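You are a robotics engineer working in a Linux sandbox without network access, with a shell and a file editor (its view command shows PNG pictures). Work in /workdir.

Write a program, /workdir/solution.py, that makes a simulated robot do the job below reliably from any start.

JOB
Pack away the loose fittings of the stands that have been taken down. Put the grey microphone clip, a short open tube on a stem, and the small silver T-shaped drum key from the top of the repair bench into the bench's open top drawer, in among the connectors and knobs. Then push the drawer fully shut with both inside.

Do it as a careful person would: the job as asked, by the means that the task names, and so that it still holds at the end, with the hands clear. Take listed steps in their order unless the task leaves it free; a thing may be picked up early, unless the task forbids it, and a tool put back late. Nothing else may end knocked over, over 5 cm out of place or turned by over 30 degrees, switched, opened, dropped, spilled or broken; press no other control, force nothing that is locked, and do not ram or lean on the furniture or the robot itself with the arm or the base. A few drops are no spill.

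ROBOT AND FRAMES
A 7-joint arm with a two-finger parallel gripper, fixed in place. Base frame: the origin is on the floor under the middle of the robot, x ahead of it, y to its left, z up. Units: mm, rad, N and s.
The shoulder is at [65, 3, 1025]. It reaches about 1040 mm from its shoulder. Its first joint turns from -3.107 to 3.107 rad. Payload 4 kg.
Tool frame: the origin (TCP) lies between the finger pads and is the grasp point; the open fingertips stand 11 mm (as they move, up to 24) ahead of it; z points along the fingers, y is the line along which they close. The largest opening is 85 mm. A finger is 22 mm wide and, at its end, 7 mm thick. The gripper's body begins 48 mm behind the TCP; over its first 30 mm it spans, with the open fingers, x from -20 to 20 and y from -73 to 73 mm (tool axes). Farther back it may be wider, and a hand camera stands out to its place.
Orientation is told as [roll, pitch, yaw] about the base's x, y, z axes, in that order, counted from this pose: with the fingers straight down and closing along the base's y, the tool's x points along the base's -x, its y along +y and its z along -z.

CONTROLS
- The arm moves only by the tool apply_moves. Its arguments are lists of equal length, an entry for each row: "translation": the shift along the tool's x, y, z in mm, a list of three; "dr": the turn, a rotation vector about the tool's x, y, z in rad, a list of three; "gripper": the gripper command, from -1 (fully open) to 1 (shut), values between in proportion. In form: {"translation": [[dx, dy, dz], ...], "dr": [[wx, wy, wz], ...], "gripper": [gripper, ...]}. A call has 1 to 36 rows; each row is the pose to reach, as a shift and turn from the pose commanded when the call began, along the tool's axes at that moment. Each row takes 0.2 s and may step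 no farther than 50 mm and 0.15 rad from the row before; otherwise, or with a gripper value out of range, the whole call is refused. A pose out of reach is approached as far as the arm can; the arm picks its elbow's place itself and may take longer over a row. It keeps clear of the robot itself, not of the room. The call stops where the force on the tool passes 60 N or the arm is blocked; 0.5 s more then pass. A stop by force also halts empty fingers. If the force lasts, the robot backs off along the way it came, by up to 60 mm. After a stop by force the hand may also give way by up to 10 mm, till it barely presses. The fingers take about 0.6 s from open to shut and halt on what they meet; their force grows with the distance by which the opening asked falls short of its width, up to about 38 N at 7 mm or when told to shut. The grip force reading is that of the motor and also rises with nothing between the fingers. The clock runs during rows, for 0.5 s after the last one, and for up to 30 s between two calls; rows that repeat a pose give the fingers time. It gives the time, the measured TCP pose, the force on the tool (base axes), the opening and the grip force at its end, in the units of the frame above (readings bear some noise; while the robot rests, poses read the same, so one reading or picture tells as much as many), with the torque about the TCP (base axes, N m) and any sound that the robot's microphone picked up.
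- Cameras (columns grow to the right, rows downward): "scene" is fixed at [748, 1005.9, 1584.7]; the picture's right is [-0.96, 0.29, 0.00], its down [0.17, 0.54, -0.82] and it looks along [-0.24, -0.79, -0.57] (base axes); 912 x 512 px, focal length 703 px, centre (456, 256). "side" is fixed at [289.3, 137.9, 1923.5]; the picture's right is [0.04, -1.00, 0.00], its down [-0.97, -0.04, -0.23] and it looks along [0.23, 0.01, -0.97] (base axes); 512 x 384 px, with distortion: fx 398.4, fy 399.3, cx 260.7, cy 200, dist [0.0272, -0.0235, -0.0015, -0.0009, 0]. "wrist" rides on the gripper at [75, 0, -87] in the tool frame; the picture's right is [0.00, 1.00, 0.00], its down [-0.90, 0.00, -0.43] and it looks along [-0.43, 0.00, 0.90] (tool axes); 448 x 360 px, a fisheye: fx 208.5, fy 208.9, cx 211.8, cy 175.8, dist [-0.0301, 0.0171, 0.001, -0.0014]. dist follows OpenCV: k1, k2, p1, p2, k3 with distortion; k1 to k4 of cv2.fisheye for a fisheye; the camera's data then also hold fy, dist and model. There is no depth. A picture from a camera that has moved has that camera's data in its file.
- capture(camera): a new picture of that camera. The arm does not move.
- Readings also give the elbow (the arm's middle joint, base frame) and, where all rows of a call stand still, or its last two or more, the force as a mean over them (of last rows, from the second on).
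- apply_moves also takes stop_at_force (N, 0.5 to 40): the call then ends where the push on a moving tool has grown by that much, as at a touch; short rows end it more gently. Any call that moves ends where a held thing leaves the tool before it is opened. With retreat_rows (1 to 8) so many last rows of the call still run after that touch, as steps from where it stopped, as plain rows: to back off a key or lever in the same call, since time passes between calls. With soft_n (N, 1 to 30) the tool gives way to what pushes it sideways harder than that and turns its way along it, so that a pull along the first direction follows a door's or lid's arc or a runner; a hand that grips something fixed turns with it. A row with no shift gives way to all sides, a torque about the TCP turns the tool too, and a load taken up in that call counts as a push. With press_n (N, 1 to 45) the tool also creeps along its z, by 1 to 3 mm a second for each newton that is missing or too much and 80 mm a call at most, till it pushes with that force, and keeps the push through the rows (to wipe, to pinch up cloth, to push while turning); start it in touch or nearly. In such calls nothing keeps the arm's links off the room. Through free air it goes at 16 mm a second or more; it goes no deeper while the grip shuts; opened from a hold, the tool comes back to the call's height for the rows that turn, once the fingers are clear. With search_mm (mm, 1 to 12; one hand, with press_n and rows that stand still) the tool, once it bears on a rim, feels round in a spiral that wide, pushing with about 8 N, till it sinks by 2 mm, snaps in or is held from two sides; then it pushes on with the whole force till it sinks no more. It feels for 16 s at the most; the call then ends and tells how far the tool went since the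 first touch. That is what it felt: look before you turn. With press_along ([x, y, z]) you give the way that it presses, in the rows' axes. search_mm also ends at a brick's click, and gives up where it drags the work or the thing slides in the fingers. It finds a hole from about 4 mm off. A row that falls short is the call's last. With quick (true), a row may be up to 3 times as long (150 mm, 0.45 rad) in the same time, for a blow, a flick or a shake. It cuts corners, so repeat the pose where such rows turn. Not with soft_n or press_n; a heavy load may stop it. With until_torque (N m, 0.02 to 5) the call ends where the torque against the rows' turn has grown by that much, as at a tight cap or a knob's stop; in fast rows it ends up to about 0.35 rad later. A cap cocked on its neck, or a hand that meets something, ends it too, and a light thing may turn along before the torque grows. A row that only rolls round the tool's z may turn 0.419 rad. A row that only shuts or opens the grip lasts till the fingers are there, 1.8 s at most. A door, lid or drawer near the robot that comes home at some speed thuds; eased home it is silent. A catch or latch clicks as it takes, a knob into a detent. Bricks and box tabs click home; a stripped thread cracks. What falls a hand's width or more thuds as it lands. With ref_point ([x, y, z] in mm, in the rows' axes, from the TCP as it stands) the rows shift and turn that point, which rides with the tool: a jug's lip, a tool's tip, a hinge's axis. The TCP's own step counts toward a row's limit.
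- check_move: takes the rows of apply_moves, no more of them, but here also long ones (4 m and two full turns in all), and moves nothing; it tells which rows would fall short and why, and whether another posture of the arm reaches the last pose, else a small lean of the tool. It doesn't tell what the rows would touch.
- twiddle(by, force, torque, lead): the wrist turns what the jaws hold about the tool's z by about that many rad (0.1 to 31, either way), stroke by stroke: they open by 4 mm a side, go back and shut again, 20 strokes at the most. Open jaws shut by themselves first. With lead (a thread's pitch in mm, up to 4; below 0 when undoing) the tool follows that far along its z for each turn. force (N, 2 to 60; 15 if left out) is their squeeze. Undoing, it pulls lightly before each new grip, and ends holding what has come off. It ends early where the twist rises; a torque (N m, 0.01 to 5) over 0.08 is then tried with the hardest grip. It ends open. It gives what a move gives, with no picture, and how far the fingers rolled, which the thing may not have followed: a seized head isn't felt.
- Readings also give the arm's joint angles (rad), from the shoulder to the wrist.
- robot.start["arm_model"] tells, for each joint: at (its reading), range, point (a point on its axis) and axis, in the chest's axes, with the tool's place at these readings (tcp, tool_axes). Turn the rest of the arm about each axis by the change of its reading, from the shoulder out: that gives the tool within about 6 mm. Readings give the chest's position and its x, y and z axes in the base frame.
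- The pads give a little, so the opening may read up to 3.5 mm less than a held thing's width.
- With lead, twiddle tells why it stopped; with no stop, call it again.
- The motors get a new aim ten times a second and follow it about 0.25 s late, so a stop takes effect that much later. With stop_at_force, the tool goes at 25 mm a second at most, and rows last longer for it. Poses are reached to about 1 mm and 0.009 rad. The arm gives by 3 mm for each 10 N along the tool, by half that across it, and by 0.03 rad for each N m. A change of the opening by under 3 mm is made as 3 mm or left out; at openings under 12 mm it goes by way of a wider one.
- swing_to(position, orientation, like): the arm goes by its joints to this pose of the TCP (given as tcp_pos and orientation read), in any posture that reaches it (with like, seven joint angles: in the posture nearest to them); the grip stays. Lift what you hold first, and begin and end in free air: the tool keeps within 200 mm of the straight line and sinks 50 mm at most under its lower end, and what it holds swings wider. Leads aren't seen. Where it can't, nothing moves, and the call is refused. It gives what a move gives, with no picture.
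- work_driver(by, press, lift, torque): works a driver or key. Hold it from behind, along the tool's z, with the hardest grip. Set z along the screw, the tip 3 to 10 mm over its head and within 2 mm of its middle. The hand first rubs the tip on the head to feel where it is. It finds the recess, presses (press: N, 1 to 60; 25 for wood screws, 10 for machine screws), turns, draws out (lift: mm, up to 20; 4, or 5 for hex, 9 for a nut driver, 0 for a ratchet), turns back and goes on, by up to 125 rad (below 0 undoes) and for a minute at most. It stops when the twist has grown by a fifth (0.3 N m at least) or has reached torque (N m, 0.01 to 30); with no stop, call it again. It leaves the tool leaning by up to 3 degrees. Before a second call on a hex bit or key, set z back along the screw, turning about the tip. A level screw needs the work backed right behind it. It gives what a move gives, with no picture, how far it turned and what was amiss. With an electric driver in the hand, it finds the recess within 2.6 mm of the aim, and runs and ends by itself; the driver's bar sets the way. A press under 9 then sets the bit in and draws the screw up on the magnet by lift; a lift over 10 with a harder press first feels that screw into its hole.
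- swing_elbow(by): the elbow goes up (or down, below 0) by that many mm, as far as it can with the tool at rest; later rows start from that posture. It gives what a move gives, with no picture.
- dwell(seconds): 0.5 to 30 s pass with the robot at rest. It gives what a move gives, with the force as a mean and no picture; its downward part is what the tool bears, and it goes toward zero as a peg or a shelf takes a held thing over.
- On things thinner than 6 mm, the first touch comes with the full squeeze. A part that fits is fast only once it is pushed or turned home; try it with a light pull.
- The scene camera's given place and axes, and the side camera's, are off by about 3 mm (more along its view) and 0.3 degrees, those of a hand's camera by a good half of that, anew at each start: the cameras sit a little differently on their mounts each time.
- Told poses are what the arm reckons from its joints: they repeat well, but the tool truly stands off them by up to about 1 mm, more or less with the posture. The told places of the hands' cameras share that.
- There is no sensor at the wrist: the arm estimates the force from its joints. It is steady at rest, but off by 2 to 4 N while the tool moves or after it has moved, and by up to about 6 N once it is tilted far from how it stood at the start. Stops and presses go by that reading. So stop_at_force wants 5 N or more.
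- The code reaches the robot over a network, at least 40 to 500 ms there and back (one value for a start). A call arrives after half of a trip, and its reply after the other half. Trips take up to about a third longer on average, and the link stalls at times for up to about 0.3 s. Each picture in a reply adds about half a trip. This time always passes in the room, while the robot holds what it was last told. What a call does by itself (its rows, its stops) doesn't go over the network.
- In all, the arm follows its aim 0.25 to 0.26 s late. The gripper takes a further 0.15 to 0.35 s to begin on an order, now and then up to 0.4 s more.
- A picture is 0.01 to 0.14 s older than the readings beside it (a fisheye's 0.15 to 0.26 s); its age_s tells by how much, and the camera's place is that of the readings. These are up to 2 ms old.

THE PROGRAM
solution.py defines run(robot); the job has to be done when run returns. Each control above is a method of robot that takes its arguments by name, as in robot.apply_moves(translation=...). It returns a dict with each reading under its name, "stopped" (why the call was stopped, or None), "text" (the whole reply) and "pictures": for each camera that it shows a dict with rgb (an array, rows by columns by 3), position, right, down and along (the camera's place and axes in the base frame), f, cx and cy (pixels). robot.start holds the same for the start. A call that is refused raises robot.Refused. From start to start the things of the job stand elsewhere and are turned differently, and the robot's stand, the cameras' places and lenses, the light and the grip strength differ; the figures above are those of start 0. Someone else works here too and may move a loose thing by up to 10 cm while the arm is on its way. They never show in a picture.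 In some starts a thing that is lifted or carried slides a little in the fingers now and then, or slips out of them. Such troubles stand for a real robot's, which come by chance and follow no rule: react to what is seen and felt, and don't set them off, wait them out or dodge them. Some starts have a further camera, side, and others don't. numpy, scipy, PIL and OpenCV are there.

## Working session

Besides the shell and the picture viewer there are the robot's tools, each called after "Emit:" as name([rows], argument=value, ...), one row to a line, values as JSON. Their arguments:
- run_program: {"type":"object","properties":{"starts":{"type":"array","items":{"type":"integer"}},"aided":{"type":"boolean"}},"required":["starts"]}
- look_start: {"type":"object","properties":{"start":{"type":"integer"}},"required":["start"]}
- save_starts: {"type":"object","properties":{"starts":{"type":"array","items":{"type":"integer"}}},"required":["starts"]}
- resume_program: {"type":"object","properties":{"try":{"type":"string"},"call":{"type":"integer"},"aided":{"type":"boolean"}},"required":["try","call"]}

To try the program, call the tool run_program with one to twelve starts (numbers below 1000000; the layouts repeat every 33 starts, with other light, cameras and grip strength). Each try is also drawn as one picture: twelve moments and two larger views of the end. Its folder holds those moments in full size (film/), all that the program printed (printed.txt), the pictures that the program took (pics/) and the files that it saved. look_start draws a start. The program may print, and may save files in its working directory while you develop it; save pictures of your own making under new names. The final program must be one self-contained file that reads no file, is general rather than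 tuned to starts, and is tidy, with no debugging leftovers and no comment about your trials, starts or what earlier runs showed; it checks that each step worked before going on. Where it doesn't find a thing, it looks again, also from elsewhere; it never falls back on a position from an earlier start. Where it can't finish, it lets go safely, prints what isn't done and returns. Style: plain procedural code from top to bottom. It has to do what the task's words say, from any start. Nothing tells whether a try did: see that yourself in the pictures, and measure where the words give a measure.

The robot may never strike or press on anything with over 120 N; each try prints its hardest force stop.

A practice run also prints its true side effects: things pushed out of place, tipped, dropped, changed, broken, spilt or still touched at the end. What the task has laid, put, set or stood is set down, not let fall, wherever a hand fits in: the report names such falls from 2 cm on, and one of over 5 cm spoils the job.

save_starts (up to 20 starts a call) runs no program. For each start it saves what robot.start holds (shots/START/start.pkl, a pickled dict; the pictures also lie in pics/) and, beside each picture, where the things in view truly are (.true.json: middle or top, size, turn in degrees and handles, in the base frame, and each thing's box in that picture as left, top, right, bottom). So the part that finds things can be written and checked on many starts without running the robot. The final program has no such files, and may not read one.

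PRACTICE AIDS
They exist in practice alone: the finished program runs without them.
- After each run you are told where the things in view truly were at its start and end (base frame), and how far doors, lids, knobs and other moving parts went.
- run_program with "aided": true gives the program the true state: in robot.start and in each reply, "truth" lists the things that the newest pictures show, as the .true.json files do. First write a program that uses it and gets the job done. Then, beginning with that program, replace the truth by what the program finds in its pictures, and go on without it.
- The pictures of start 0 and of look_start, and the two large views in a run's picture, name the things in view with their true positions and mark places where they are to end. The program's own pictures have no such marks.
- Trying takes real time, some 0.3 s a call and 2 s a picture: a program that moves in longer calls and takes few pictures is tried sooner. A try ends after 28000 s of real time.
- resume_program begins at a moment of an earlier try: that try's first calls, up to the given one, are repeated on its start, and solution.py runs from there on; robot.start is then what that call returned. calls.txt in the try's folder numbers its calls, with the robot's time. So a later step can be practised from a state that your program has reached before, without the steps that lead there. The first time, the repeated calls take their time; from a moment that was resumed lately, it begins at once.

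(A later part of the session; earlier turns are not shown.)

Emit:
run_program(starts=[3320,3322,3305,3313,3323,3324], aided=true)

```text
start 3320: the program ran to its end; ended at 282 s after 222 calls; force stops 0; side effects: none; picture: runs/017_start3320/film.png
truly, at the start (base frame, mm): microphone clip middle [748.0, 243.0, 931.0], turned -176.0 degrees; top bench drawer top [600.0, 280.0, 724.0], turned -90.0 degrees; drum key middle [628.0, 359.0, 905.0], turned 46.0 degrees; top bench drawer middle [533.0, 280.0, 758.0], slid to 250.0 (shut 0.0, open 400.0); spare knob middle [400.0, 220.0, 732.0], turned 102.0 degrees; spare knob middle [400.0, 185.0, 732.0], turned 35.0 degrees; cable connector middle [416.0, 278.0, 733.0], turned 6.0 degrees; spare knob middle [400.0, 150.0, 732.0], turned -113.0 degrees; cable connector middle [416.0, 318.0, 733.0], turned 6.0 degrees; spare knob middle [445.0, 220.0, 732.0], turned -159.0 degrees; spare knob middle [400.0, 115.0, 732.0], turned 125.0 degrees; spare knob middle [445.0, 185.0, 732.0], turned 179.0 degrees; spare knob middle [445.0, 150.0, 732.0], turned -28.0 degrees; cable connector middle [416.0, 358.0, 733.0], turned 7.0 degrees; spare knob middle [445.0, 115.0, 732.0], turned -175.0 degrees; spare knob middle [490.0, 220.0, 732.0], turned 136.0 degrees
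truly, at the end (base frame, mm): microphone clip middle [616.0, 91.0, 931.0], turned 180.0 degrees; top bench drawer top [600.0, 280.0, 724.0], turned -90.0 degrees; drum key middle [628.0, 359.0, 905.0], turned 46.0 degrees; top bench drawer middle [533.0, 280.0, 758.0], slid to 250.0 (shut 0.0, open 400.0); ceramic fuse middle [696.0, 202.0, 903.0], turned -89.0 degrees; bench rag middle [769.0, 119.0, 902.0], its own corners [[723.0, 67.0, 901.0], [727.0, 65.0, 902.0], [728.0, 68.0, 903.0], [724.0, 69.0, 905.0]], 27% lying open; ceramic fuse middle [685.0, 234.0, 903.0], turned -79.0 degrees; ceramic fuse middle [695.0, 255.0, 903.0], turned 76.0 degrees; ceramic fuse middle [686.0, 289.0, 903.0], turned 90.0 degrees; spare knob middle [535.0, 115.0, 732.0], turned 32.0 degrees; spare knob middle [535.0, 150.0, 732.0], turned 166.0 degrees; spare knob middle [535.0, 185.0, 732.0], turned -133.0 degrees; spare knob middle [490.0, 115.0, 732.0], turned 97.0 degrees; spare knob middle [490.0, 150.0, 732.0], turned 179.0 degrees; spare knob middle [535.0, 220.0, 732.0], turned -153.0 degrees; spare knob middle [490.0, 185.0, 732.0], turned 1.0 degrees
truly, parts that move: top bench drawer slides from 0 (shut) to 400 (open) mm: 250 at the start, 250 to 250 on the way, 250 at the end; fuse checker power button slides from 0 (shut) to 2 (open) mm: -0 at the start, -0 to -0 on the way, -0 at the end; label printer power button slides from 0 (shut) to 2 (open) mm: -0 at the start, -0 to -0 on the way, -0 at the end; label printer print button slides from 0 (shut) to 2 (open) mm: -0 at the start, -0 to -0 on the way, -0 at the end; label printer lid turns from 0 (shut) to 100 (open) degrees: -0 at the start, -0 to -0 on the way, -0 at the end

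start 3322: the program crashed; ended at 13 s after 5 calls; force stops 0; side effects: none; picture: runs/017_start3322/film.png
truly, at the start (base frame, mm): microphone clip middle [798.0, 301.0, 931.0], turned -177.0 degrees; top bench drawer top [650.0, 330.0, 724.0], turned -90.0 degrees; drum key middle [660.0, 351.0, 905.0], turned 109.0 degrees; top bench drawer middle [583.0, 330.0, 758.0], slid to 250.0 (shut 0.0, open 400.0)
truly, at the end (base frame, mm): microphone clip middle [862.0, 283.0, 931.0], turned 175.0 degrees; top bench drawer top [650.0, 330.0, 724.0], turned -90.0 degrees; drum key middle [660.0, 351.0, 905.0], turned 109.0 degrees; top bench drawer middle [583.0, 330.0, 758.0], slid to 250.0 (shut 0.0, open 400.0); ceramic fuse middle [745.0, 305.0, 903.0], turned 76.0 degrees; ceramic fuse middle [735.0, 284.0, 903.0], turned -79.0 degrees; ceramic fuse middle [736.0, 339.0, 903.0], turned 90.0 degrees; ceramic fuse middle [746.0, 252.0, 903.0], turned -89.0 degrees; fuse checker middle [790.0, 430.0, 914.0], turned -90.0 degrees; fuse checker power button middle [758.0, 450.0, 927.0], slid to -0.0 (shut 0.0, open 2.0); bench rag middle [819.0, 169.0, 902.0], its own corners [[773.0, 117.0, 901.0], [777.0, 115.0, 902.0], [778.0, 118.0, 903.0], [774.0, 119.0, 905.0]], 27% lying open; label printer power button middle [980.0, 290.0, 973.0], slid to -0.0 (shut 0.0, open 2.0); label printer print button middle [980.0, 215.0, 973.0], slid to -0.0 (shut 0.0, open 2.0); label printer middle [1023.0, 250.0, 935.0], turned -90.0 degrees; pliers middle [682.0, 550.0, 908.0], turned -100.0 degrees; label printer lid middle [1072.0, 250.0, 974.0], turned to -0.0 degrees (shut 0.0, open 100.0)
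truly, parts that move: top bench drawer slides from 0 (shut) to 400 (open) mm: 250 at the start, 250 to 250 on the way, 250 at the end; fuse checker power button slides from 0 (shut) to 2 (open) mm: -0 at the start, -0 to -0 on the way, -0 at the end; label printer power button slides from 0 (shut) to 2 (open) mm: -0 at the start, -0 to -0 on the way, -0 at the end; label printer print button slides from 0 (shut) to 2 (open) mm: -0 at the start, -0 to -0 on the way, -0 at the end; label printer lid turns from 0 (shut) to 100 (open) degrees: -0 at the start, -0 to -0 on the way, -0 at the end
Traceback (most recent call last):
  File "solution.py", line 1072, in run
    local=min([l for l in ls if l[4]==ls[0][4]],key=lambda l:abs(pose_on(job,clip,l)[3]))
ValueError: min() iterable argument is empty

start 3305: the program ran to its end; ended at 141 s after 107 calls; force stops 0; side effects: none; picture: runs/017_start3305/film.png
truly, at the start (base frame, mm): microphone clip middle [708.0, 159.0, 931.0], turned 45.0 degrees; top bench drawer top [650.0, 280.0, 724.0], turned -90.0 degrees; drum key middle [821.0, 262.0, 905.0], turned -159.0 degrees; top bench drawer middle [583.0, 280.0, 758.0], slid to 250.0 (shut 0.0, open 400.0)
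truly, at the end (base frame, mm): microphone clip middle [662.0, 129.0, 915.0], turned 0.0 degrees; top bench drawer top [650.0, 280.0, 724.0], turned -90.0 degrees; drum key middle [821.0, 262.0, 905.0], turned -159.0 degrees; top bench drawer middle [583.0, 280.0, 758.0], slid to 250.0 (shut 0.0, open 400.0); ceramic fuse middle [746.0, 202.0, 903.0], turned -89.0 degrees; ceramic fuse middle [735.0, 234.0, 903.0], turned -79.0 degrees; ceramic fuse middle [745.0, 255.0, 903.0], turned 76.0 degrees; bench rag middle [819.0, 119.0, 902.0], its own corners [[773.0, 67.0, 901.0], [777.0, 65.0, 902.0], [778.0, 68.0, 903.0], [774.0, 69.0, 905.0]], 27% lying open; ceramic fuse middle [736.0, 289.0, 903.0], turned 90.0 degrees; spare knob middle [585.0, 115.0, 732.0], turned 32.0 degrees; spare knob middle [585.0, 150.0, 732.0], turned 166.0 degrees; fuse checker middle [790.0, 380.0, 914.0], turned -90.0 degrees; fuse checker power button middle [758.0, 400.0, 927.0], slid to -0.0 (shut 0.0, open 2.0); spare knob middle [585.0, 185.0, 732.0], turned -133.0 degrees; spare knob middle [585.0, 220.0, 732.0], turned -153.0 degrees; spare knob middle [540.0, 115.0, 732.0], turned 97.0 degrees
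truly, parts that move: top bench drawer slides from 0 (shut) to 400 (open) mm: 250 at the start, 250 to 250 on the way, 250 at the end; fuse checker power button slides from 0 (shut) to 2 (open) mm: -0 at the start, -0 to -0 on the way, -0 at the end; label printer print button slides from 0 (shut) to 2 (open) mm: -0 at the start, -0 to -0 on the way, -0 at the end; label printer power button slides from 0 (shut) to 2 (open) mm: -0 at the start, -0 to -0 on the way, -0 at the end

start 3313: the program ran to its end; ended at 250 s after 171 calls; force stops 0; side effects: none; picture: runs/017_start3313/film.png
truly, at the start (base frame, mm): microphone clip middle [692.0, 142.0, 931.0], turned -24.0 degrees; top bench drawer top [600.0, 330.0, 724.0], turned -90.0 degrees; drum key middle [595.0, 264.0, 905.0], turned 127.0 degrees; top bench drawer middle [533.0, 330.0, 758.0], slid to 250.0 (shut 0.0, open 400.0)
truly, at the end (base frame, mm): microphone clip middle [591.0, 175.0, 915.0], turned 8.0 degrees; top bench drawer top [600.0, 330.0, 724.0], turned -90.0 degrees; drum key middle [595.0, 264.0, 905.0], turned 127.0 degrees; top bench drawer middle [533.0, 330.0, 758.0], slid to 250.0 (shut 0.0, open 400.0); ceramic fuse middle [696.0, 252.0, 903.0], turned -89.0 degrees; ceramic fuse middle [685.0, 284.0, 903.0], turned -79.0 degrees; ceramic fuse middle [695.0, 305.0, 903.0], turned 76.0 degrees; bench rag middle [769.0, 169.0, 902.0], its own corners [[723.0, 117.0, 901.0], [727.0, 115.0, 902.0], [728.0, 118.0, 903.0], [724.0, 119.0, 905.0]], 27% lying open; ceramic fuse middle [686.0, 339.0, 903.0], turned 90.0 degrees; fuse checker power button middle [708.0, 450.0, 927.0], slid to -0.0 (shut 0.0, open 2.0); fuse checker middle [740.0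, 430.0, 914.0], turned -90.0 degrees; spare knob middle [535.0, 165.0, 732.0], turned 32.0 degrees; spare knob middle [535.0, 200.0, 732.0], turned 166.0 degrees; spare knob middle [535.0, 235.0, 732.0], turned -133.0 degrees; spare knob middle [535.0, 270.0, 732.0], turned -153.0 degrees; spare knob middle [490.0, 165.0, 732.0], turned 97.0 degrees
truly, parts that move: top bench drawer slides from 0 (shut) to 400 (open) mm: 250 at the start, 250 to 250 on the way, 250 at the end; fuse checker power button slides from 0 (shut) to 2 (open) mm: -0 at the start, -0 to -0 on the way, -0 at the end; label printer print button slides from 0 (shut) to 2 (open) mm: -0 at the start, -0 to -0 on the way, -0 at the end; label printer power button slides from 0 (shut) to 2 (open) mm: -0 at the start, -0 to -0 on the way, -0 at the end

start 3323: the program ran to its end; ended at 180 s after 121 calls; force stops 0; side effects: none; picture: runs/017_start3323/film.png
truly, at the start (base frame, mm): microphone clip middle [639.0, 75.0, 931.0], turned -44.0 degrees; top bench drawer top [650.0, 230.0, 724.0], turned -90.0 degrees; drum key middle [670.0, 316.0, 905.0], turned -21.0 degrees; top bench drawer middle [583.0, 230.0, 758.0], slid to 250.0 (shut 0.0, open 400.0)
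truly, at the end (base frame, mm): microphone clip middle [643.0, 57.0, 915.0], turned -30.0 degrees; top bench drawer top [650.0, 230.0, 724.0], turned -90.0 degrees; drum key middle [670.0, 316.0, 905.0], turned -21.0 degrees; top bench drawer middle [583.0, 230.0, 758.0], slid to 250.0 (shut 0.0, open 400.0); ceramic fuse middle [746.0, 152.0, 903.0], turned -89.0 degrees; bench rag middle [819.0, 69.0, 902.0], its own corners [[773.0, 17.0, 901.0], [777.0, 15.0, 902.0], [778.0, 18.0, 903.0], [774.0, 19.0, 905.0]], 27% lying open; ceramic fuse middle [735.0, 184.0, 903.0], turned -79.0 degrees; ceramic fuse middle [745.0, 205.0, 903.0], turned 76.0 degrees; ceramic fuse middle [736.0, 239.0, 903.0], turned 90.0 degrees; spare knob middle [585.0, 65.0, 732.0], turned 32.0 degrees; spare knob middle [585.0, 100.0, 732.0], turned 166.0 degrees; spare knob middle [585.0, 135.0, 732.0], turned -133.0 degrees; spare knob middle [540.0, 65.0, 732.0], turned 97.0 degrees; spare knob middle [540.0, 100.0, 732.0], turned 179.0 degrees; spare knob middle [585.0, 170.0, 732.0], turned -153.0 degrees; spare knob middle [540.0, 135.0, 732.0], turned 1.0 degrees
truly, parts that move: top bench drawer slides from 0 (shut) to 400 (open) mm: 250 at the start, 250 to 250 on the way, 250 at the end; fuse checker power button slides from 0 (shut) to 2 (open) mm: -0 at the start, -0 to -0 on the way, -0 at the end

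start 3324: the program ran to its end; ended at 91 s after 70 calls; force stops 0; side effects: none; picture: runs/017_start3324/film.png
truly, at the start (base frame, mm): microphone clip middle [602.0, 119.0, 931.0], turned -86.0 degrees; top bench drawer top [600.0, 230.0, 724.0], turned -90.0 degrees; drum key middle [818.0, 215.0, 905.0], turned 115.0 degrees; top bench drawer middle [533.0, 230.0, 758.0], slid to 250.0 (shut 0.0, open 400.0)
truly, at the end (base frame, mm): microphone clip middle [596.0, 88.0, 915.0], turned -23.0 degrees; top bench drawer top [600.0, 230.0, 724.0], turned -90.0 degrees; drum key middle [818.0, 215.0, 905.0], turned 115.0 degrees; top bench drawer middle [533.0, 230.0, 758.0], slid to 250.0 (shut 0.0, open 400.0); ceramic fuse middle [696.0, 152.0, 903.0], turned -89.0 degrees; ceramic fuse middle [685.0, 184.0, 903.0], turned -79.0 degrees; ceramic fuse middle [695.0, 205.0, 903.0], turned 76.0 degrees; bench rag middle [769.0, 69.0, 902.0], its own corners [[723.0, 17.0, 901.0], [727.0, 15.0, 902.0], [728.0, 18.0, 903.0], [724.0, 19.0, 905.0]], 27% lying open; ceramic fuse middle [686.0, 239.0, 903.0], turned 90.0 degrees; fuse checker power button middle [708.0, 350.0, 927.0], slid to -0.0 (shut 0.0, open 2.0); fuse checker middle [740.0, 330.0, 914.0], turned -90.0 degrees; spare knob middle [535.0, 65.0, 732.0], turned 32.0 degrees; spare knob middle [535.0, 100.0, 732.0], turned 166.0 degrees; spare knob middle [535.0, 135.0, 732.0], turned -133.0 degrees; spare knob middle [535.0, 170.0, 732.0], turned -153.0 degrees; spare knob middle [490.0, 65.0, 732.0], turned 97.0 degrees
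truly, parts that move: top bench drawer slides from 0 (shut) to 400 (open) mm: 250 at the start, 250 to 250 on the way, 250 at the end; fuse checker power button slides from 0 (shut) to 2 (open) mm: -0 at the start, -0 to -0 on the way, -0 at the end
```

```bash
cd /workdir && for d in runs/017*; do echo $d; cat $d/out.txt; done
```

```text
runs/017_start3305
t34 w40 lean18 39.9 dz-21/t0 dz-22/t0 dz-22/t0 dz-22/t1
t56 w40 lean0 39.9 dz-19/t0 dz-19/t1 dz-19/t0 dz-19/t0
t77 w40 lean18 39.9 dz-21/t0 dz-22/t0 dz-21/t0 dz-22/t0
t99 w40 lean31 39.9 dz-21/t0 dz-21/t0 dz-21/t0 dz-21/t0
t121 w40 lean0 39.9 dz-19/t0 dz-19/t0 dz-20/t0 dz-20/t0
t141 w40 lean18 39.9 dz-21/t0 dz-43/t40 dz-43/t40 dz-43/t40
fell over
runs/017_start3313
t33 w40 lean18 40.0 dz-21/t0 dz-21/t0 dz-22/t0 dz-22/t0
t58 w40 lean0 40.0 dz-19/t0 dz-25/t0 dz-25/t0 dz-24/t0
t82 w40 lean18 40.0 dz-21/t0 dz-22/t1 dz-25/t1 dz-25/t2
t107 w40 lean31 40.0 dz-22/t0 dz-23/t0 dz-23/t0 dz-22/t0
t132 w40 lean0 40.0 dz-18/t0 dz-18/t0 dz-18/t0 dz-18/t0
t156 w40 lean18 40.0 dz-22/t0 dz-23/t1 dz-22/t1 dz-22/t1
t181 w40 lean31 40.0 dz-21/t1 dz-22/t1 dz-21/t1 dz-21/t0
t206 w40 lean0 40.0 dz-19/t0 dz-18/t1 dz-18/t1 dz-19/t0
t228 w40 lean18 40.0 dz-22/t0 dz-43/t14 dz-43/t14 dz-43/t14
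t250 w40 lean31 40.0 dz-21/t0 dz-22/t1 dz-51/t35 dz-51/t36
fell over
runs/017_start3320
t31 w40 lean18 40.0 dz-21/t0 dz-22/t0 dz-21/t0 dz-22/t0
t52 w40 lean0 40.0 dz-20/t0 dz-20/t0 dz-20/t0 dz-20/t0
t72 w40 lean18 40.0 dz-21/t0 dz-21/t0 dz-21/t1 dz-21/t0
t93 w40 lean31 40.0 dz-21/t0 dz-21/t0 dz-21/t0 dz-20/t0
t112 w40 lean0 40.0 dz-19/t0 dz-38/t1 dz-38/t1 dz-38/t1
t134 w40 lean18 40.0 dz-22/t0 dz-22/t1 dz-22/t0 dz-22/t0
t155 w40 lean31 40.0 dz-22/t0 dz-22/t0 dz-22/t0 dz-21/t0
t176 w40 lean0 40.0 dz-19/t0 dz-19/t1 dz-18/t0 dz-19/t0
t197 w40 lean18 40.0 dz-21/t0 dz-22/t0 dz-22/t0 dz-22/t0
t218 w40 lean31 40.0 dz-22/t0 dz-22/t1 dz-21/t0 dz-21/t0
t239 w40 lean0 40.0 dz-18/t0 dz-19/t0 dz-19/t1 dz-19/t0
t260 w40 lean18 40.0 dz-22/t0 dz-21/t1 dz-22/t0 dz-22/t0
t282 w40 lean31 40.0 dz-22/t0 dz-22/t0 dz-22/t0 dz-22/t0
runs/017_start3322
runs/017_start3323
t33 w40 lean18 40.0 dz-21/t0 dz-22/t0 dz-22/t0 dz-22/t0
t58 w40 lean0 40.0 dz-19/t0 dz-20/t0 dz-20/t0 dz-20/t0
t82 w40 lean18 40.0 dz-21/t0 dz-21/t1 dz-22/t2 dz-22/t2
t107 w40 lean31 40.0 dz-21/t0 dz-22/t0 dz-21/t0 dz-22/t0
t132 w40 lean0 40.0 dz-18/t0 dz-18/t0 dz-18/t0 dz-18/t0
t157 w40 lean18 40.0 dz-22/t0 dz-22/t0 dz-22/t0 dz-22/t1
t179 w40 lean31 40.0 dz-21/t0 dz-48/t31 dz-49/t31 dz-48/t32
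fell over
runs/017_start3324
t31 w40 lean18 40.0 dz-21/t0 dz-21/t0 dz-21/t0 dz-21/t1
t52 w40 lean0 40.0 dz-19/t0 dz-20/t1 dz-19/t0 dz-19/t0
t73 w40 lean18 40.0 dz-21/t0 dz-21/t1 dz-21/t1 dz-21/t1
t91 w40 lean31 40.0 dz-22/t0 dz-22/t0 dz-49/t32 dz-50/t33
fell over
```

```bash
cd /workdir && cat src/dev_drop.py; for d in runs/009* runs/010*; do echo $d; cat $d/out.txt | head -20; done; python3 summ2.py 'runs/011*' | cut -c1-260
```

```text
def run(robot):
    out=open('out.txt','w')
    def pr(*a): print(*a,file=out,flush=True)
    job={"robot":robot,"now":robot.start,"arm":arm_measures(robot.start),"opening":85.0,"mount":np.zeros(6),"packed":{}}
    job['bench']=b=true_bench(robot.start)
    known={};LOG=[]
    def truth(name):
        r=robot.capture(camera='wrist')
        for t in r['truth']: known[t['name']]=t
        LOG.append({'tag':name,'cam':'wrist','pic':r['pictures']['wrist'],'truth':r['truth'],'now':{a:c for a,c in job['now'].items() if a not in('pictures','truth','arm_model')},'bench':b})
        return true_thing(b,list(known.values()),name)
    def state(name):
        x=truth(name);t=known[name];return '%s dz%.0f z%.0f t%d'%(np.round(x['at'][:2]),t['centre'][2]-job['now']['tcp_pos'][2],t['centre'][2],t['tilt'])
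    swing(job,overview_pose(job))
    name='drum key' if truth('drum key')['at'][0]<150 else 'microphone clip'
    for k in range(22):
        key=truth(name)
        for _ in range(2):
            o=grasp_options(job,key,[])[0]
            job['opening']=70
            travel(job,shifted(pose_on(job,key,o['local']),back=50)) if k==0 or abs(pose_on(job,key,o['local'])[3]-hand_pose(job)[3])>3 else move(job,shifted(pose_on(job,key,o['local']),back=50))
            k2=truth(name)
            if np.linalg.norm(k2['at']-key['at'])<3: break
            key=k2
        g=pose_on(job,key,o['local']);job['opening']=o['width']+20
        move(job,shifted(g,back=4),step=12);move(job,g,step=2,stop_at_force=9);set_opening(job,0)
        line=[name,'w%d lean%d'%(o['width'],np.degrees(g[4]))];t0=job['now']['t']
        g2=pose_on(job,dict(key,at=np.array([-115.,-35,900])),o['local'])
        ok=move(job,shifted(g,z=25),shifted(g2,z=25),shifted(g2,z=-70))
        ok=ok and move(job,shifted(g2,z=-60),step=1) and job['now']['width']>5
        ok=ok and move(job,shifted(g2,z=25),shifted(g,z=25)) and job['now']['width']>5
        line.append(state(name))
        if not ok or known[name]['centre'][2]<910:
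            pr('LOST after %.1f'%(job['now']['t']-t0),np.round(hand_pose(job)[:3]),*line,job['now']['text'].split('\n')[-3:])
            if known[name]['centre'][2]<800 or known[name]['tilt']>20: break
        elif move(job,shifted(g,z=12),step=5,stop_at_force=7): move(job,shifted(g,z=-2),step=2,stop_at_force=6)
        set_opening(job,o['width']+15);move(job,shifted(hand_pose(job),z=45))
        pr('t%.0f'%job['now']['t'],*line)
    job['opening']=85;rise(job);LOG[:]=[]
    swing(job,overview_pose(job));job['now']=robot.dwell(seconds=.5);pr(state(name))
    for heading,leans in ((90,(5,15,25,35)),(0,(30,20,40)),(-90,(0,-10,-20,-30))):
        travel(job,aimed_at(job,[-120,-10,FLOOR_Z+10],heading,leans));job['now']=robot.dwell(seconds=.5);truth(name)
    rise(job);pickle.dump(LOG,open('log.pkl','wb'))
runs/009_start3315
runs/009_start4307
runs/009_start7271
runs/010_start7271
  fit_bench -> {origin [618. 224.  0.], yaw 0.00, face -240, score 96.54} (10.3s)
    #1 t19 [ -1.2 -69.7 1089.6] [ 0 28] F [-1.1, 0.5, -0.7] w 85.2 
    pic 0 [('clip', '[ 34. -114. 931.]', 18, 0), (' key', '[ 26. 54. 905.]', 23, 0)]
  fit_bench -> {origin [618. 230.  0.], yaw 0.00, face -240, score 111.03} (5.5s)
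 find_bench -> view (16.4s)
    #4 t30 [-122.5 -25.9 923.4] [90  5] F [-1.3, 0.5, 0.1] w 85.2 
    pic 1 [('clip', '[ 34. -120. 931.]', 18, 0), (' key', '[ 26. 48. 905.]', 23, 0)]
    #7 t35 [-217.8  -9.5 898.7] [ 0 30] F [-1.4, 0.6, 0.6] w 85.2 
    pic 2 [('clip', '[ 34. -120. 931.]', 18, 0), (' key', '[ 26. 48. 905.]', 23, 0)]
    #10 t39 [-122.8 -10.5 923.5] [-90   0] F [-0.9, -1.3, 0.9] w 85.2 
    pic 3 [('clip', '[ 34. -120. 931.]', 18, 0), (' key', '[ 26. 48. 905.]', 23, 0)]
  drawer_views -> [view, view, view] (0.1s)
  mount_error -> [ 0.004 -0.003 0.002 1.879 -0.328 -0.612] (0.1s)
  fit_bench -> {origin [618. 228.  0.], yaw 0.00, face -236, score 79.37} (7.8s)
 study_drawer -> True (8.2s)
   search drum key -> {rest key lying, at [ 26. 49. 900.], yaw 0.40, score 0.48} (1.2s)
   choose_place -> {width 42, opening 66, score 12.31, goal {rest key lying, at [-100. -47. 724.], yaw 1.57}, room 5.00} (0.3s)
  room_to_keep microphone clip -> [{distance arr, top 2000, margin 15}] (2.0s)
    #13 t51 [-123.1  -9.4 1010.7] [-90   0] F [-1.2, 0.4, -1.1] w 85.2 
    #14 t55 [ -0.7 -70.3 1089.7] [ 0 28] F [-1.4, 0.8, 0.0] w 85.2 
011_start3302 K.49 C.57 C.54 | w32 @32,-239 room7 L0 d.57 K.51 K.40 | w46 @32,80 room5 L0 d.42 click u-38 F-16.8 h-22.00 [0.-4.0.]
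011_start3305 K.54 C.76 C.75 | w32 @87,-116 room6 L10 d.52 K.55 K.44 | w10 @200,-14 room3 LOST at [199.2, -14.4, 969.5] L25 PICK-FAIL w0.0 K.52 K.51 | w42 @220,-10 room3 L25 d.57 click u-40 F-16.3 h-24.00 [2.-4.0.]
011_start3307 K.58 C.69 C.69 | w32 @192,-50 room7 L18 PICK-FAIL w0.0 C.63 C.73 | w32 @258,20 room7 L37 d.56 K.57 K.41 | w10 @64,4 room4 L0 d.48 click u-35 F-8.8 h-20.50 [-2.-4.0.]
011_start3308 K.34 C.65 C.59 | w32 @234,-64 room6 L25 d.48 K.31 K.38 | w42 @32,-170 room5 L0 d.46 click u-37 F-15.9 h-20.50 [-2.0.0.]
011_start3309 K.53 C.64 C.79 | w32 @41,-236 room8 L0 d.53 K.52 K.45 | w46 @80,-158 room5 L0 d.54 click u-37 F-14.5 h-20.50 [-2.-4.0.]
011_start3312 K.43 C.55 C.65 | w32 @50,56 room8 L10 d.57 K.39 K.48 | w10 @186,-8 room3 L31 d.56 click u-36 F-12.3 h-19.50 [-2.-2.0.]
011_start3313 K.49 C.55 C.65 | w32 @122,-186 room5 L0 - - - - - - - [0.0.0.]
011_start3314 K.43 C.57 C.72 | w32 @65,-232 room5 L0 - - - - - - - [-2.-4.0.]
011_start3316 K.41 C.57 C.64 | w32 @50,-212 room7 L0 d.49 K.41 K.44 | w42 @246,-39 room3 L31 d.40 click u-38 F-13.5 h-20.50 [-2.-2.0.]
011_start3317 K.34 C.51 C.61 | w32 @112,-196 room6 L10 d.47 K.31 K.33 | w46 @24,-16 room4 L0 d.36 click u-38 F-13.2 h-22.00 [0.-4.0.]
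011_start3318 K.43 C.56 C.60 | w32 @19,96 room7 L0 d.54 K.44 K.36 | w10 @196,-34 room4 LOST at [189.1, -33.8, 968.6] L10 PICK-FAIL w0.0 K.48 K.35 | w10 @174,-36 room4 L10 d.54 click u-37 F-13.4 h-20.50 [-2.-2.0.]
011_start3319 K.50 C.59 C.59 | w32 @41,-32 room7 L0 d.47 K.48 K.60 | w42 @195,-48 room4 L18 PICK-FAIL w0.0 K.34 K.52 | w42 @282,-60 room3 L31 LOST at [70.9, -45.3, 966.4] K.57 K.55 | w46 @108,-51 room4 L25 d.55 click u-38 F-15.2 h-23.00 [0.-2.0.]cat: runs/009_start3315/out.txt: No such file or directory
cat: runs/009_start4307/out.txt: No such file or directory
cat: runs/009_start7271/out.txt: No such file or directory
```

```bash
cd /workdir && for d in runs/012* runs/013* runs/014* runs/015*; do echo "== $d"; cut -d' ' -f2- $d/out.txt | sed 's/dz//g; s/lean/L/; s/\/t0//g' | tr '\n' ';' | cut -c1-900; echo; done
```

```text
== runs/012_start3305
w10 L25 9.6 -23/t1 -23/t1 -23 -22/t1 -22/t1 -23;w10 L10 9.6 -22/t6 -22/t6 -22/t6 -20/t19 -20/t19 -20/t19;w42 L10 42.3 -19/t7 -20/t7 -19/t7 -19/t7 -19/t7 -19/t7;w10 L10 9.6 -22/t3 -22/t4 -22/t3 -51/t7 LOST;w46 L25 45.9 -20/t6 -20/t6 -20/t6 -20/t7 -20/t7 -20/t6;w42 L10 42.3 -20/t7 -20/t7 -20/t7 -19/t4 -19/t4 -19/t4;w10 L10 9.6 -21/t4 -20/t4 -21/t4 -22/t4 -21/t4 -21/t4;w46 L18 45.9 -21/t7 -22/t7 -21/t6 -21/t6 -21/t6 -21/t7;

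== runs/012_start3313
w46 L0 46.0 -18 -22/t1 -21/t1 -22/t1 -21/t2 -21/t1;w46 L10 46.4 -19/t6 -19/t6 -19/t6 -19/t6 -19/t6 -19/t6;w46 L10 46.0 -20/t6 -20/t6 -20/t6 -20/t6 -20/t6 -20/t6;w46 L10 46.4 -19/t6 -49/t7 -49/t7 LOST;w46 L10 46.0 -19/t6 -19/t6 -19/t6 -19/t6 -18/t6 -19/t6;w46 L10 46.4 -19/t6 -19/t6 -18/t6 -18/t6 -21/t6 -21/t6;w46 L10 46.0 -19/t6 -50/t7 -48/t7 LOST;w46 L10 46.0 -19/t6 -19/t6 -19/t6 -19/t6 -18/t6 -18/t6;

== runs/012_start3317
w10 L0 9.6 -21/t1 -20/t1 -21/t1 -21/t1 -21/t1 -21/t1;w46 L0 46.0 -18/t6 -18/t7 -17/t6 -17/t6 -17/t7 -18/t6;w42 L10 42.4 -19/t7 -19/t7 -20/t7 -20/t7 -20/t7 -19/t7;w10 L18 9.6 -22/t1 -52/t7 LOST;w46 L10 46.0 -20/t7 -48/t7 -48/t7 LOST;w42 L18 42.4 -20/t7 -21/t7 -20/t7 -20/t7 -21/t7 -20/t7;w10 L18 9.6 -22/t2 -22/t1 -23/t2 -22/t2 -23/t2 -22/t1;w46 L10 46.0 -20/t5 -49/t7 -48/t7 LOST;

== runs/012_start3318
w10 L25 9.6 -23/t6 -23/t6 -24/t3 -24/t3 -24/t3 -25/t3;w46 L0 45.9 -18/t7 -18/t6 -18/t7 -19/t7 -18/t7 -18/t7;w42 L0 42.2 -18/t6 -18/t6 -18/t6 -18/t6 -18/t6 -18/t6;w10 L0 9.6 -20/t5 -20/t6 -21/t5 -20/t5 -20/t5 -20/t6;w46 L0 45.9 -18/t7 -18/t7 -18/t6 -18/t7 -21/t7 -20/t7;w42 L0 42.2 -18/t7 -18/t7 -18/t7 -18/t7 -18/t7 -18/t7;w10 L0 9.6 -20/t5 -20/t5 -21/t5 -20/t5 -20/t5 -20/t4;w46 L0 45.9 -18/t7 -18/t7 -18/t6 -18/t7 -17/t7 -18/t7;

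== runs/012_start3319
w42 L18 42.0 -21 -21/t1 -22/t3 -22/t3 -22/t3 -23/t2;w46 L0 45.9 -18/t7 -18/t7 -18/t7 -18/t7 -18/t7 -18/t6;w42 L0 42.3 -19/t6 -19/t6 -19/t6 -18/t3 -18/t4 -18/t3;w10 L0 9.5 -21/t2 -50/t7 LOST;w46 L0 45.9 -18/t7 -48/t7 -47/t7 LOST;w42 L0 42.0 -19/t7 -17/t6 -17/t5 -18/t6 -18/t5 -17/t6;w10 L0 9.5 -20/t6 -20/t7 -21/t8 -21/t8 -20/t8 -21/t8;w46 L0 45.9 -17/t7 -18/t7 -17/t7 -17/t7 -17/t7 -17/t7;

== runs/013_start3305
w10 L25 9.6 -23/t1 -22 -23;w42 L0 42.3 -48/t4 -47/t7 [0.7s] LOST;w46 L0 45.9 -17/t6 -18/t7 -18/t6;w42 L0 42.3 -18/t6 -18/t6 -17/t6;w10 L0 9.6 -20/t5 -20/t5 -19/t5;w42 L0 42.0 -18/t6 -18/t6 -18/t6;w46 L0 45.9 -17/t7 -17/t7 -17/t7;w42 L0 42.0 -19/t6 -18/t7 -18/t7;w10 L0 9.6 -20/t6 -20/t6 -19/t6;w42 L0 42.3 -18/t6 -18/t6 -19/t6;w46 L0 45.9 -17/t7 -17/t7 -17/t7;w42 L0 42.3 -18/t6 -17/t3 -17/t3;w10 L0 9.6 -20/t6 -20/t6 -20/t6;w42 L0 42.0 -18/t7 -18/t7 -19/t7;w46 L0 45.9 -17/t6 -46/t7 [2.1s] -37/t7 LOST;w42 L0 42.3 -20/t6 -20/t6 -20/t6;w10 L0 9.6 -21/t5 -20/t5 -20/t5;w42 L0 42.3 -20/t6 -19/t6 -20/t6;w46 L0 45.9 -18/t7 -18/t7 -18/t7;w42 L0 42.3 -19/t7 -18/t7 -18/t6;w10 L0 9.6 -20/t6 -20/t6 -20/t6;w42 L0 42.0 -18/t7 -18/t7 -18/t7;w46 L0 45.9 -18/t7 -18/t7 -18/t7;w42 L0 42.3 -18/t7 -18/t7 -18/t7;w10 L0 9.6 -20/t7 -20/t7 -20/t7;

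== runs/013_start3317
w10 L0 9.6 -20/t2 -20/t2 -20/t2;w42 L10 42.4 -21/t6 -20/t6 -20/t6;w46 L10 46.0 -18/t6 -18/t6 -19/t6;w42 L10 42.0 -21/t6 -20/t6 -21/t6;w10 L10 9.6 -22/t7 -22/t6 -21/t6;w42 L10 42.4 -20/t6 -20/t7 -20/t6;w46 L10 46.0 -19/t5 -19/t5 -19/t5;w42 L10 42.4 -21/t6 -21/t6 -20/t7;w10 L10 9.6 -21/t5 -21/t5 -21/t5;w42 L10 42.4 -19/t6 -20/t6 -19/t6;w46 L10 46.0 -20/t7 -19/t7 -20/t7;w42 L10 42.4 -20/t7 -20/t7 -20/t7;w10 L10 9.6 -22/t5 -22/t6 -22/t5;w42 L10 42.4 -20/t6 -20/t7 -20/t6;w46 L10 46.0 -18/t7 -19/t6 -19/t6;w42 L10 42.4 -19/t6 -20/t6 -19/t6;w10 L10 9.6 -22/t5 -21/t5 -21/t5;w42 L10 42.4 -20/t7 -20/t7 -20/t7;w46 L10 46.0 -20/t6 -19/t6 -20/t6;w42 L10 42.4 -19/t7 -19/t7 -19/t7;w10 L10 9.6 -22/t7 -22/t7 -23/t7;w42 L10 42.4 -20/t7 -21/t7 -19/t7;w46 L10 46.0 -19/t7 -20/t7 -20/t7;w42 L10 42.4 -20/t7 -20/t7 -19/t7;w10 L10 9.6 -21/t5 -21/t5 -21/t5;

== runs/013_start3318
w10 L10 9.6 -52/t7 [1.5s] LOST;w42 L10 42.2 -20/t6 -49/t7 [3.1s] LOST;w10 L10 15.2 -21/t2 -22/t1 -21/t1;w42 L0 42.2 -18/t7 -18/t7 -18/t7;w10 L0 9.6 -20/t5 -20/t5 -20/t6;w42 L0 42.2 -18/t8 -18/t8 -18/t11;w46 L0 45.9 -18/t8 -21/t9 -22/t9;w42 L0 42.2 -17/t6 -17/t5 -18/t6;w10 L0 9.6 -20/t6 -20/t6 -20/t6;w42 L0 41.9 -19/t7 -18/t7 -19/t7;w46 L0 45.9 -18/t7 -18/t7 -18/t7;w42 L0 42.2 -19/t6 -19/t6 -19/t6;w10 L0 9.6 -20/t5 -20/t5 -19/t5;w42 L0 41.9 -18/t7 -19/t7 -18/t7;w46 L0 45.9 -18/t4 -17/t4 -18/t4;w42 L0 41.9 -18/t6 -19/t6 -19/t7;w10 L0 9.6 -20/t6 -21/t6 -20/t5;w42 L0 41.9 -18/t6 -18/t6 -18/t6;w46 L0 45.9 -18/t8 -18/t8 -19/t8;w42 L0 42.2 -19/t7 -18/t6 -18/t6;w10 L0 9.6 -20/t5 -20/t5 -20/t4;w42 L0 41.9 -18/t6 -18/t6 -18/t7;w46 L0 45.9 -18/t7 -18/t7 -18/t7;w42 L0 41.9 -18/t7 -17/t7 -18/t7;w10 L0 9.6 -20/t6 -20/t6 -20/t6;

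== runs/013_start3319
w42 L18 0.0 LOST;w42 L18 42.0 -21/t5 -22/t5 -21/t6;w46 L0 45.9 -17/t7 -18/t7 -17/t7;w42 L0 42.0 -18/t7 -19/t7 -18/t7;w10 L0 9.5 -50/t7 [1.6s] LOST;w42 L0 42.0 -18/t7 -18/t7 -18/t7;w46 L0 45.9 -19/t7 -18/t7 -18/t7;w42 L0 42.3 -19/t7 -18/t7 -19/t7;w10 L0 9.5 -20/t7 -20/t7 -20/t6;w42 L0 42.0 -19/t6 -19/t6 -19/t6;w46 L0 45.9 -18/t7 -18/t7 -18/t7;w42 L0 42.0 -18/t7 -18/t7 -18/t7;w10 L0 9.5 -20/t6 -21/t7 -21/t6;w42 L0 42.0 -18/t7 -18/t7 -18/t7;w46 L0 45.9 -18/t7 -20/t8 -20/t8;w42 L0 42.0 -18/t7 -18/t8 -17/t7;w10 L0 9.5 -21/t4 -20/t5 -20/t5;w42 L0 42.0 -17/t14 -17/t13 -17/t14;w46 L0 45.9 -18/t7 -18/t6 -18/t7;w42 L0 42.3 -16/t5 -17/t5 -17/t5;w10 L0 9.5 -21/t7 -20/t8 -20/t8;w42 L0 42.3 -20/t7 -19/t7 -19/t7;w46 L0 45.9 -18/t7 -17/t7 -17/t7;w42 L0 42.0 -18/t7 -18/t7 -18/t7;w10 L0 9.5 -20/t6 -20/t6 -20/t6;

== runs/014_start3305
microphone clip w32 L10 [  87. -122.] -22 z956 t0;microphone clip w32 L10 [  88. -121.] -23 z954 t1;microphone clip w32 L10 [  87. -122.] -22 z955 t0;microphone clip w32 L10 [  87. -122.] -22 z954 t0;microphone clip w32 L10 [  87. -120.] -22 z955 t0;microphone clip w32 L10 [  88. -122.] -29 z947 t7;microphone clip w32 L10 [  91. -124.] -20 z957 t0;microphone clip w32 L10 [  91. -124.] -21 z956 t1;microphone clip w32 L10 [  92. -123.] -25 z951 t1;microphone clip w32 L10 [  93. -124.] -27 z949 t2;microphone clip w32 L10 [  94. -126.] -22 z956 t0;microphone clip w32 L10 [  95. -124.] -27 z949 t1;microphone clip w32 L10 [  93. -126.] -22 z955 t0;microphone clip w32 L10 [  94. -124.] -22 z954 t0;microphone clip w32 L10 [  93. -124.] -22 z956 t0;microphone clip w32 L10 [  94. -124.] -21 z956 t1;microphone clip w32 L10 [  95. -124.] -28 z949 t2;microphone clip w32 L10 [  95. -126.] -26 z950 t2;

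== runs/014_start3313
drum key w10 L0 [ 24. -66.] -20 z930 t1;drum key w10 L0 [ 22. -66.] -20 z929 t2;drum key w10 L0 [ 22. -68.] -19 z930 t1;drum key w10 L0 [ 22. -67.] -20 z929 t1;drum key w10 L0 [ 20. -67.] -23 z927 t1;drum key w10 L0 [ 19. -68.] -19 z931 t0;drum key w10 L0 [ 19. -68.] -20 z929 t7;drum key w10 L0 [ 18. -69.] -21 z930 t5;drum key w10 L0 [ 18. -69.] -20 z931 t3;drum key w10 L0 [ 18. -69.] -25 z924 t12;drum key w10 L0 [ 17. -70.] -20 z929 t4;drum key w10 L0 [ 18. -70.] -20 z928 t2;drum key w10 L0 [ 16. -71.] -20 z930 t8;drum key w10 L0 [ 15. -71.] -20 z929 t3;drum key w10 L0 [ 15. -72.] -20 z930 t10;drum key w10 L0 [ 14. -71.] -21 z930 t7;after 2.5 [-101.  -41.  949.] drum key w10 L0 [ -46. -119.] -220 z729 t7 ['chest axes: [[1.0, 0.0, 0.0], [0.0, 1.0, 0.0], [0.0, 0.0, 1.0]]', 'heard: thud', 'stopped in row 9: the held thing left the tool; the commanded pose is now the measured one'];-46. -11

== runs/014_start3317
after 1.6 [-19. -23. 950.] drum key w10 L0 [ 18. -19.] -45 z905 t7 ['chest position: [0.2, -0.0, 1024.8]', 'chest axes: [[1.0, 0.0, -0.0001], [0.0, 1.0, 0.0], [0.0001, 0.0, 1.0]]', 'stopped in row 6: the held thing left the tool; the commanded pose is now the measured one'];drum key w10 L0 [ 18. -19.] -45 z905 t7;drum key w10 L0 [ 18. -19.] -18 z930 t1;drum key w10 L0 [ 18. -17.] -20 z930 t7;drum key w10 L0 [ 17. -19.] -19 z931 t6;drum key w10 L0 [ 18. -17.] -20 z930 t4;drum key w10 L0 [ 18. -17.] -20 z929 t20;drum key w10 L0 [ 18. -18.] -21 z929 t7;after 2.2 [-97. -32. 951.] drum key w10 L0 [-41. -24.] -218 z733 t151 ['chest axes: [[1.0, 0.0, 0.0], [0.0, 1.0, 0.0], [0.0, 0.0, 1.0]]', 'heard: thud', 'stopped in row 9: the held thing left the tool; the commanded pose is now the measured one'];-28.] -357 z732 t158;

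== runs/014_start3318
microphone clip w32 L0 [18. 92.] -26 z949 t0;microphone clip w32 L0 [17. 93.] -20 z955 t0;microphone clip w32 L0 [19. 93.] -20 z955 t0;microphone clip w32 L0 [20. 94.] -30 z944 t0;microphone clip w32 L0 [19. 95.] -20 z956 t0;microphone clip w32 L0 [20. 96.] -22 z952 t2;microphone clip w32 L0 [21. 96.] -22 z953 t0;microphone clip w32 L0 [21. 96.] -20 z955 t0;microphone clip w32 L0 [21. 95.] -26 z950 t1;microphone clip w32 L0 [21. 95.] -23 z952 t0;microphone clip w32 L0 [22. 96.] -30 z945 t0;microphone clip w32 L0 [21. 96.] -24 z950 t0;microphone clip w32 L0 [20. 96.] -30 z944 t0;microphone clip w32 L0 [21. 97.] -22 z951 t0;microphone clip w32 L0 [22. 98.] -25 z949 t1;microphone clip w32 L0 [22. 97.] -20 z956 t1;microphone clip w32 L0 [21. 98.] -29 z946 t0;microphone clip w32 L0 [22. 98.] -25 z951 t1;microphone clip w32 L0 [22. 98.] -20 z955 t0;microphone clip w32 L0 [21. 97.] -20 z954 t0;

== runs/015_start3305

== runs/015_start3313

== runs/015_start3317

== runs/015_start3318
cut: runs/015_start3305/out.txt: No such file or directory
cut: runs/015_start3313/out.txt: No such file or directory
cut: runs/015_start3317/out.txt: No such file or directory
cut: runs/015_start3318/out.txt: No such file or directory
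```

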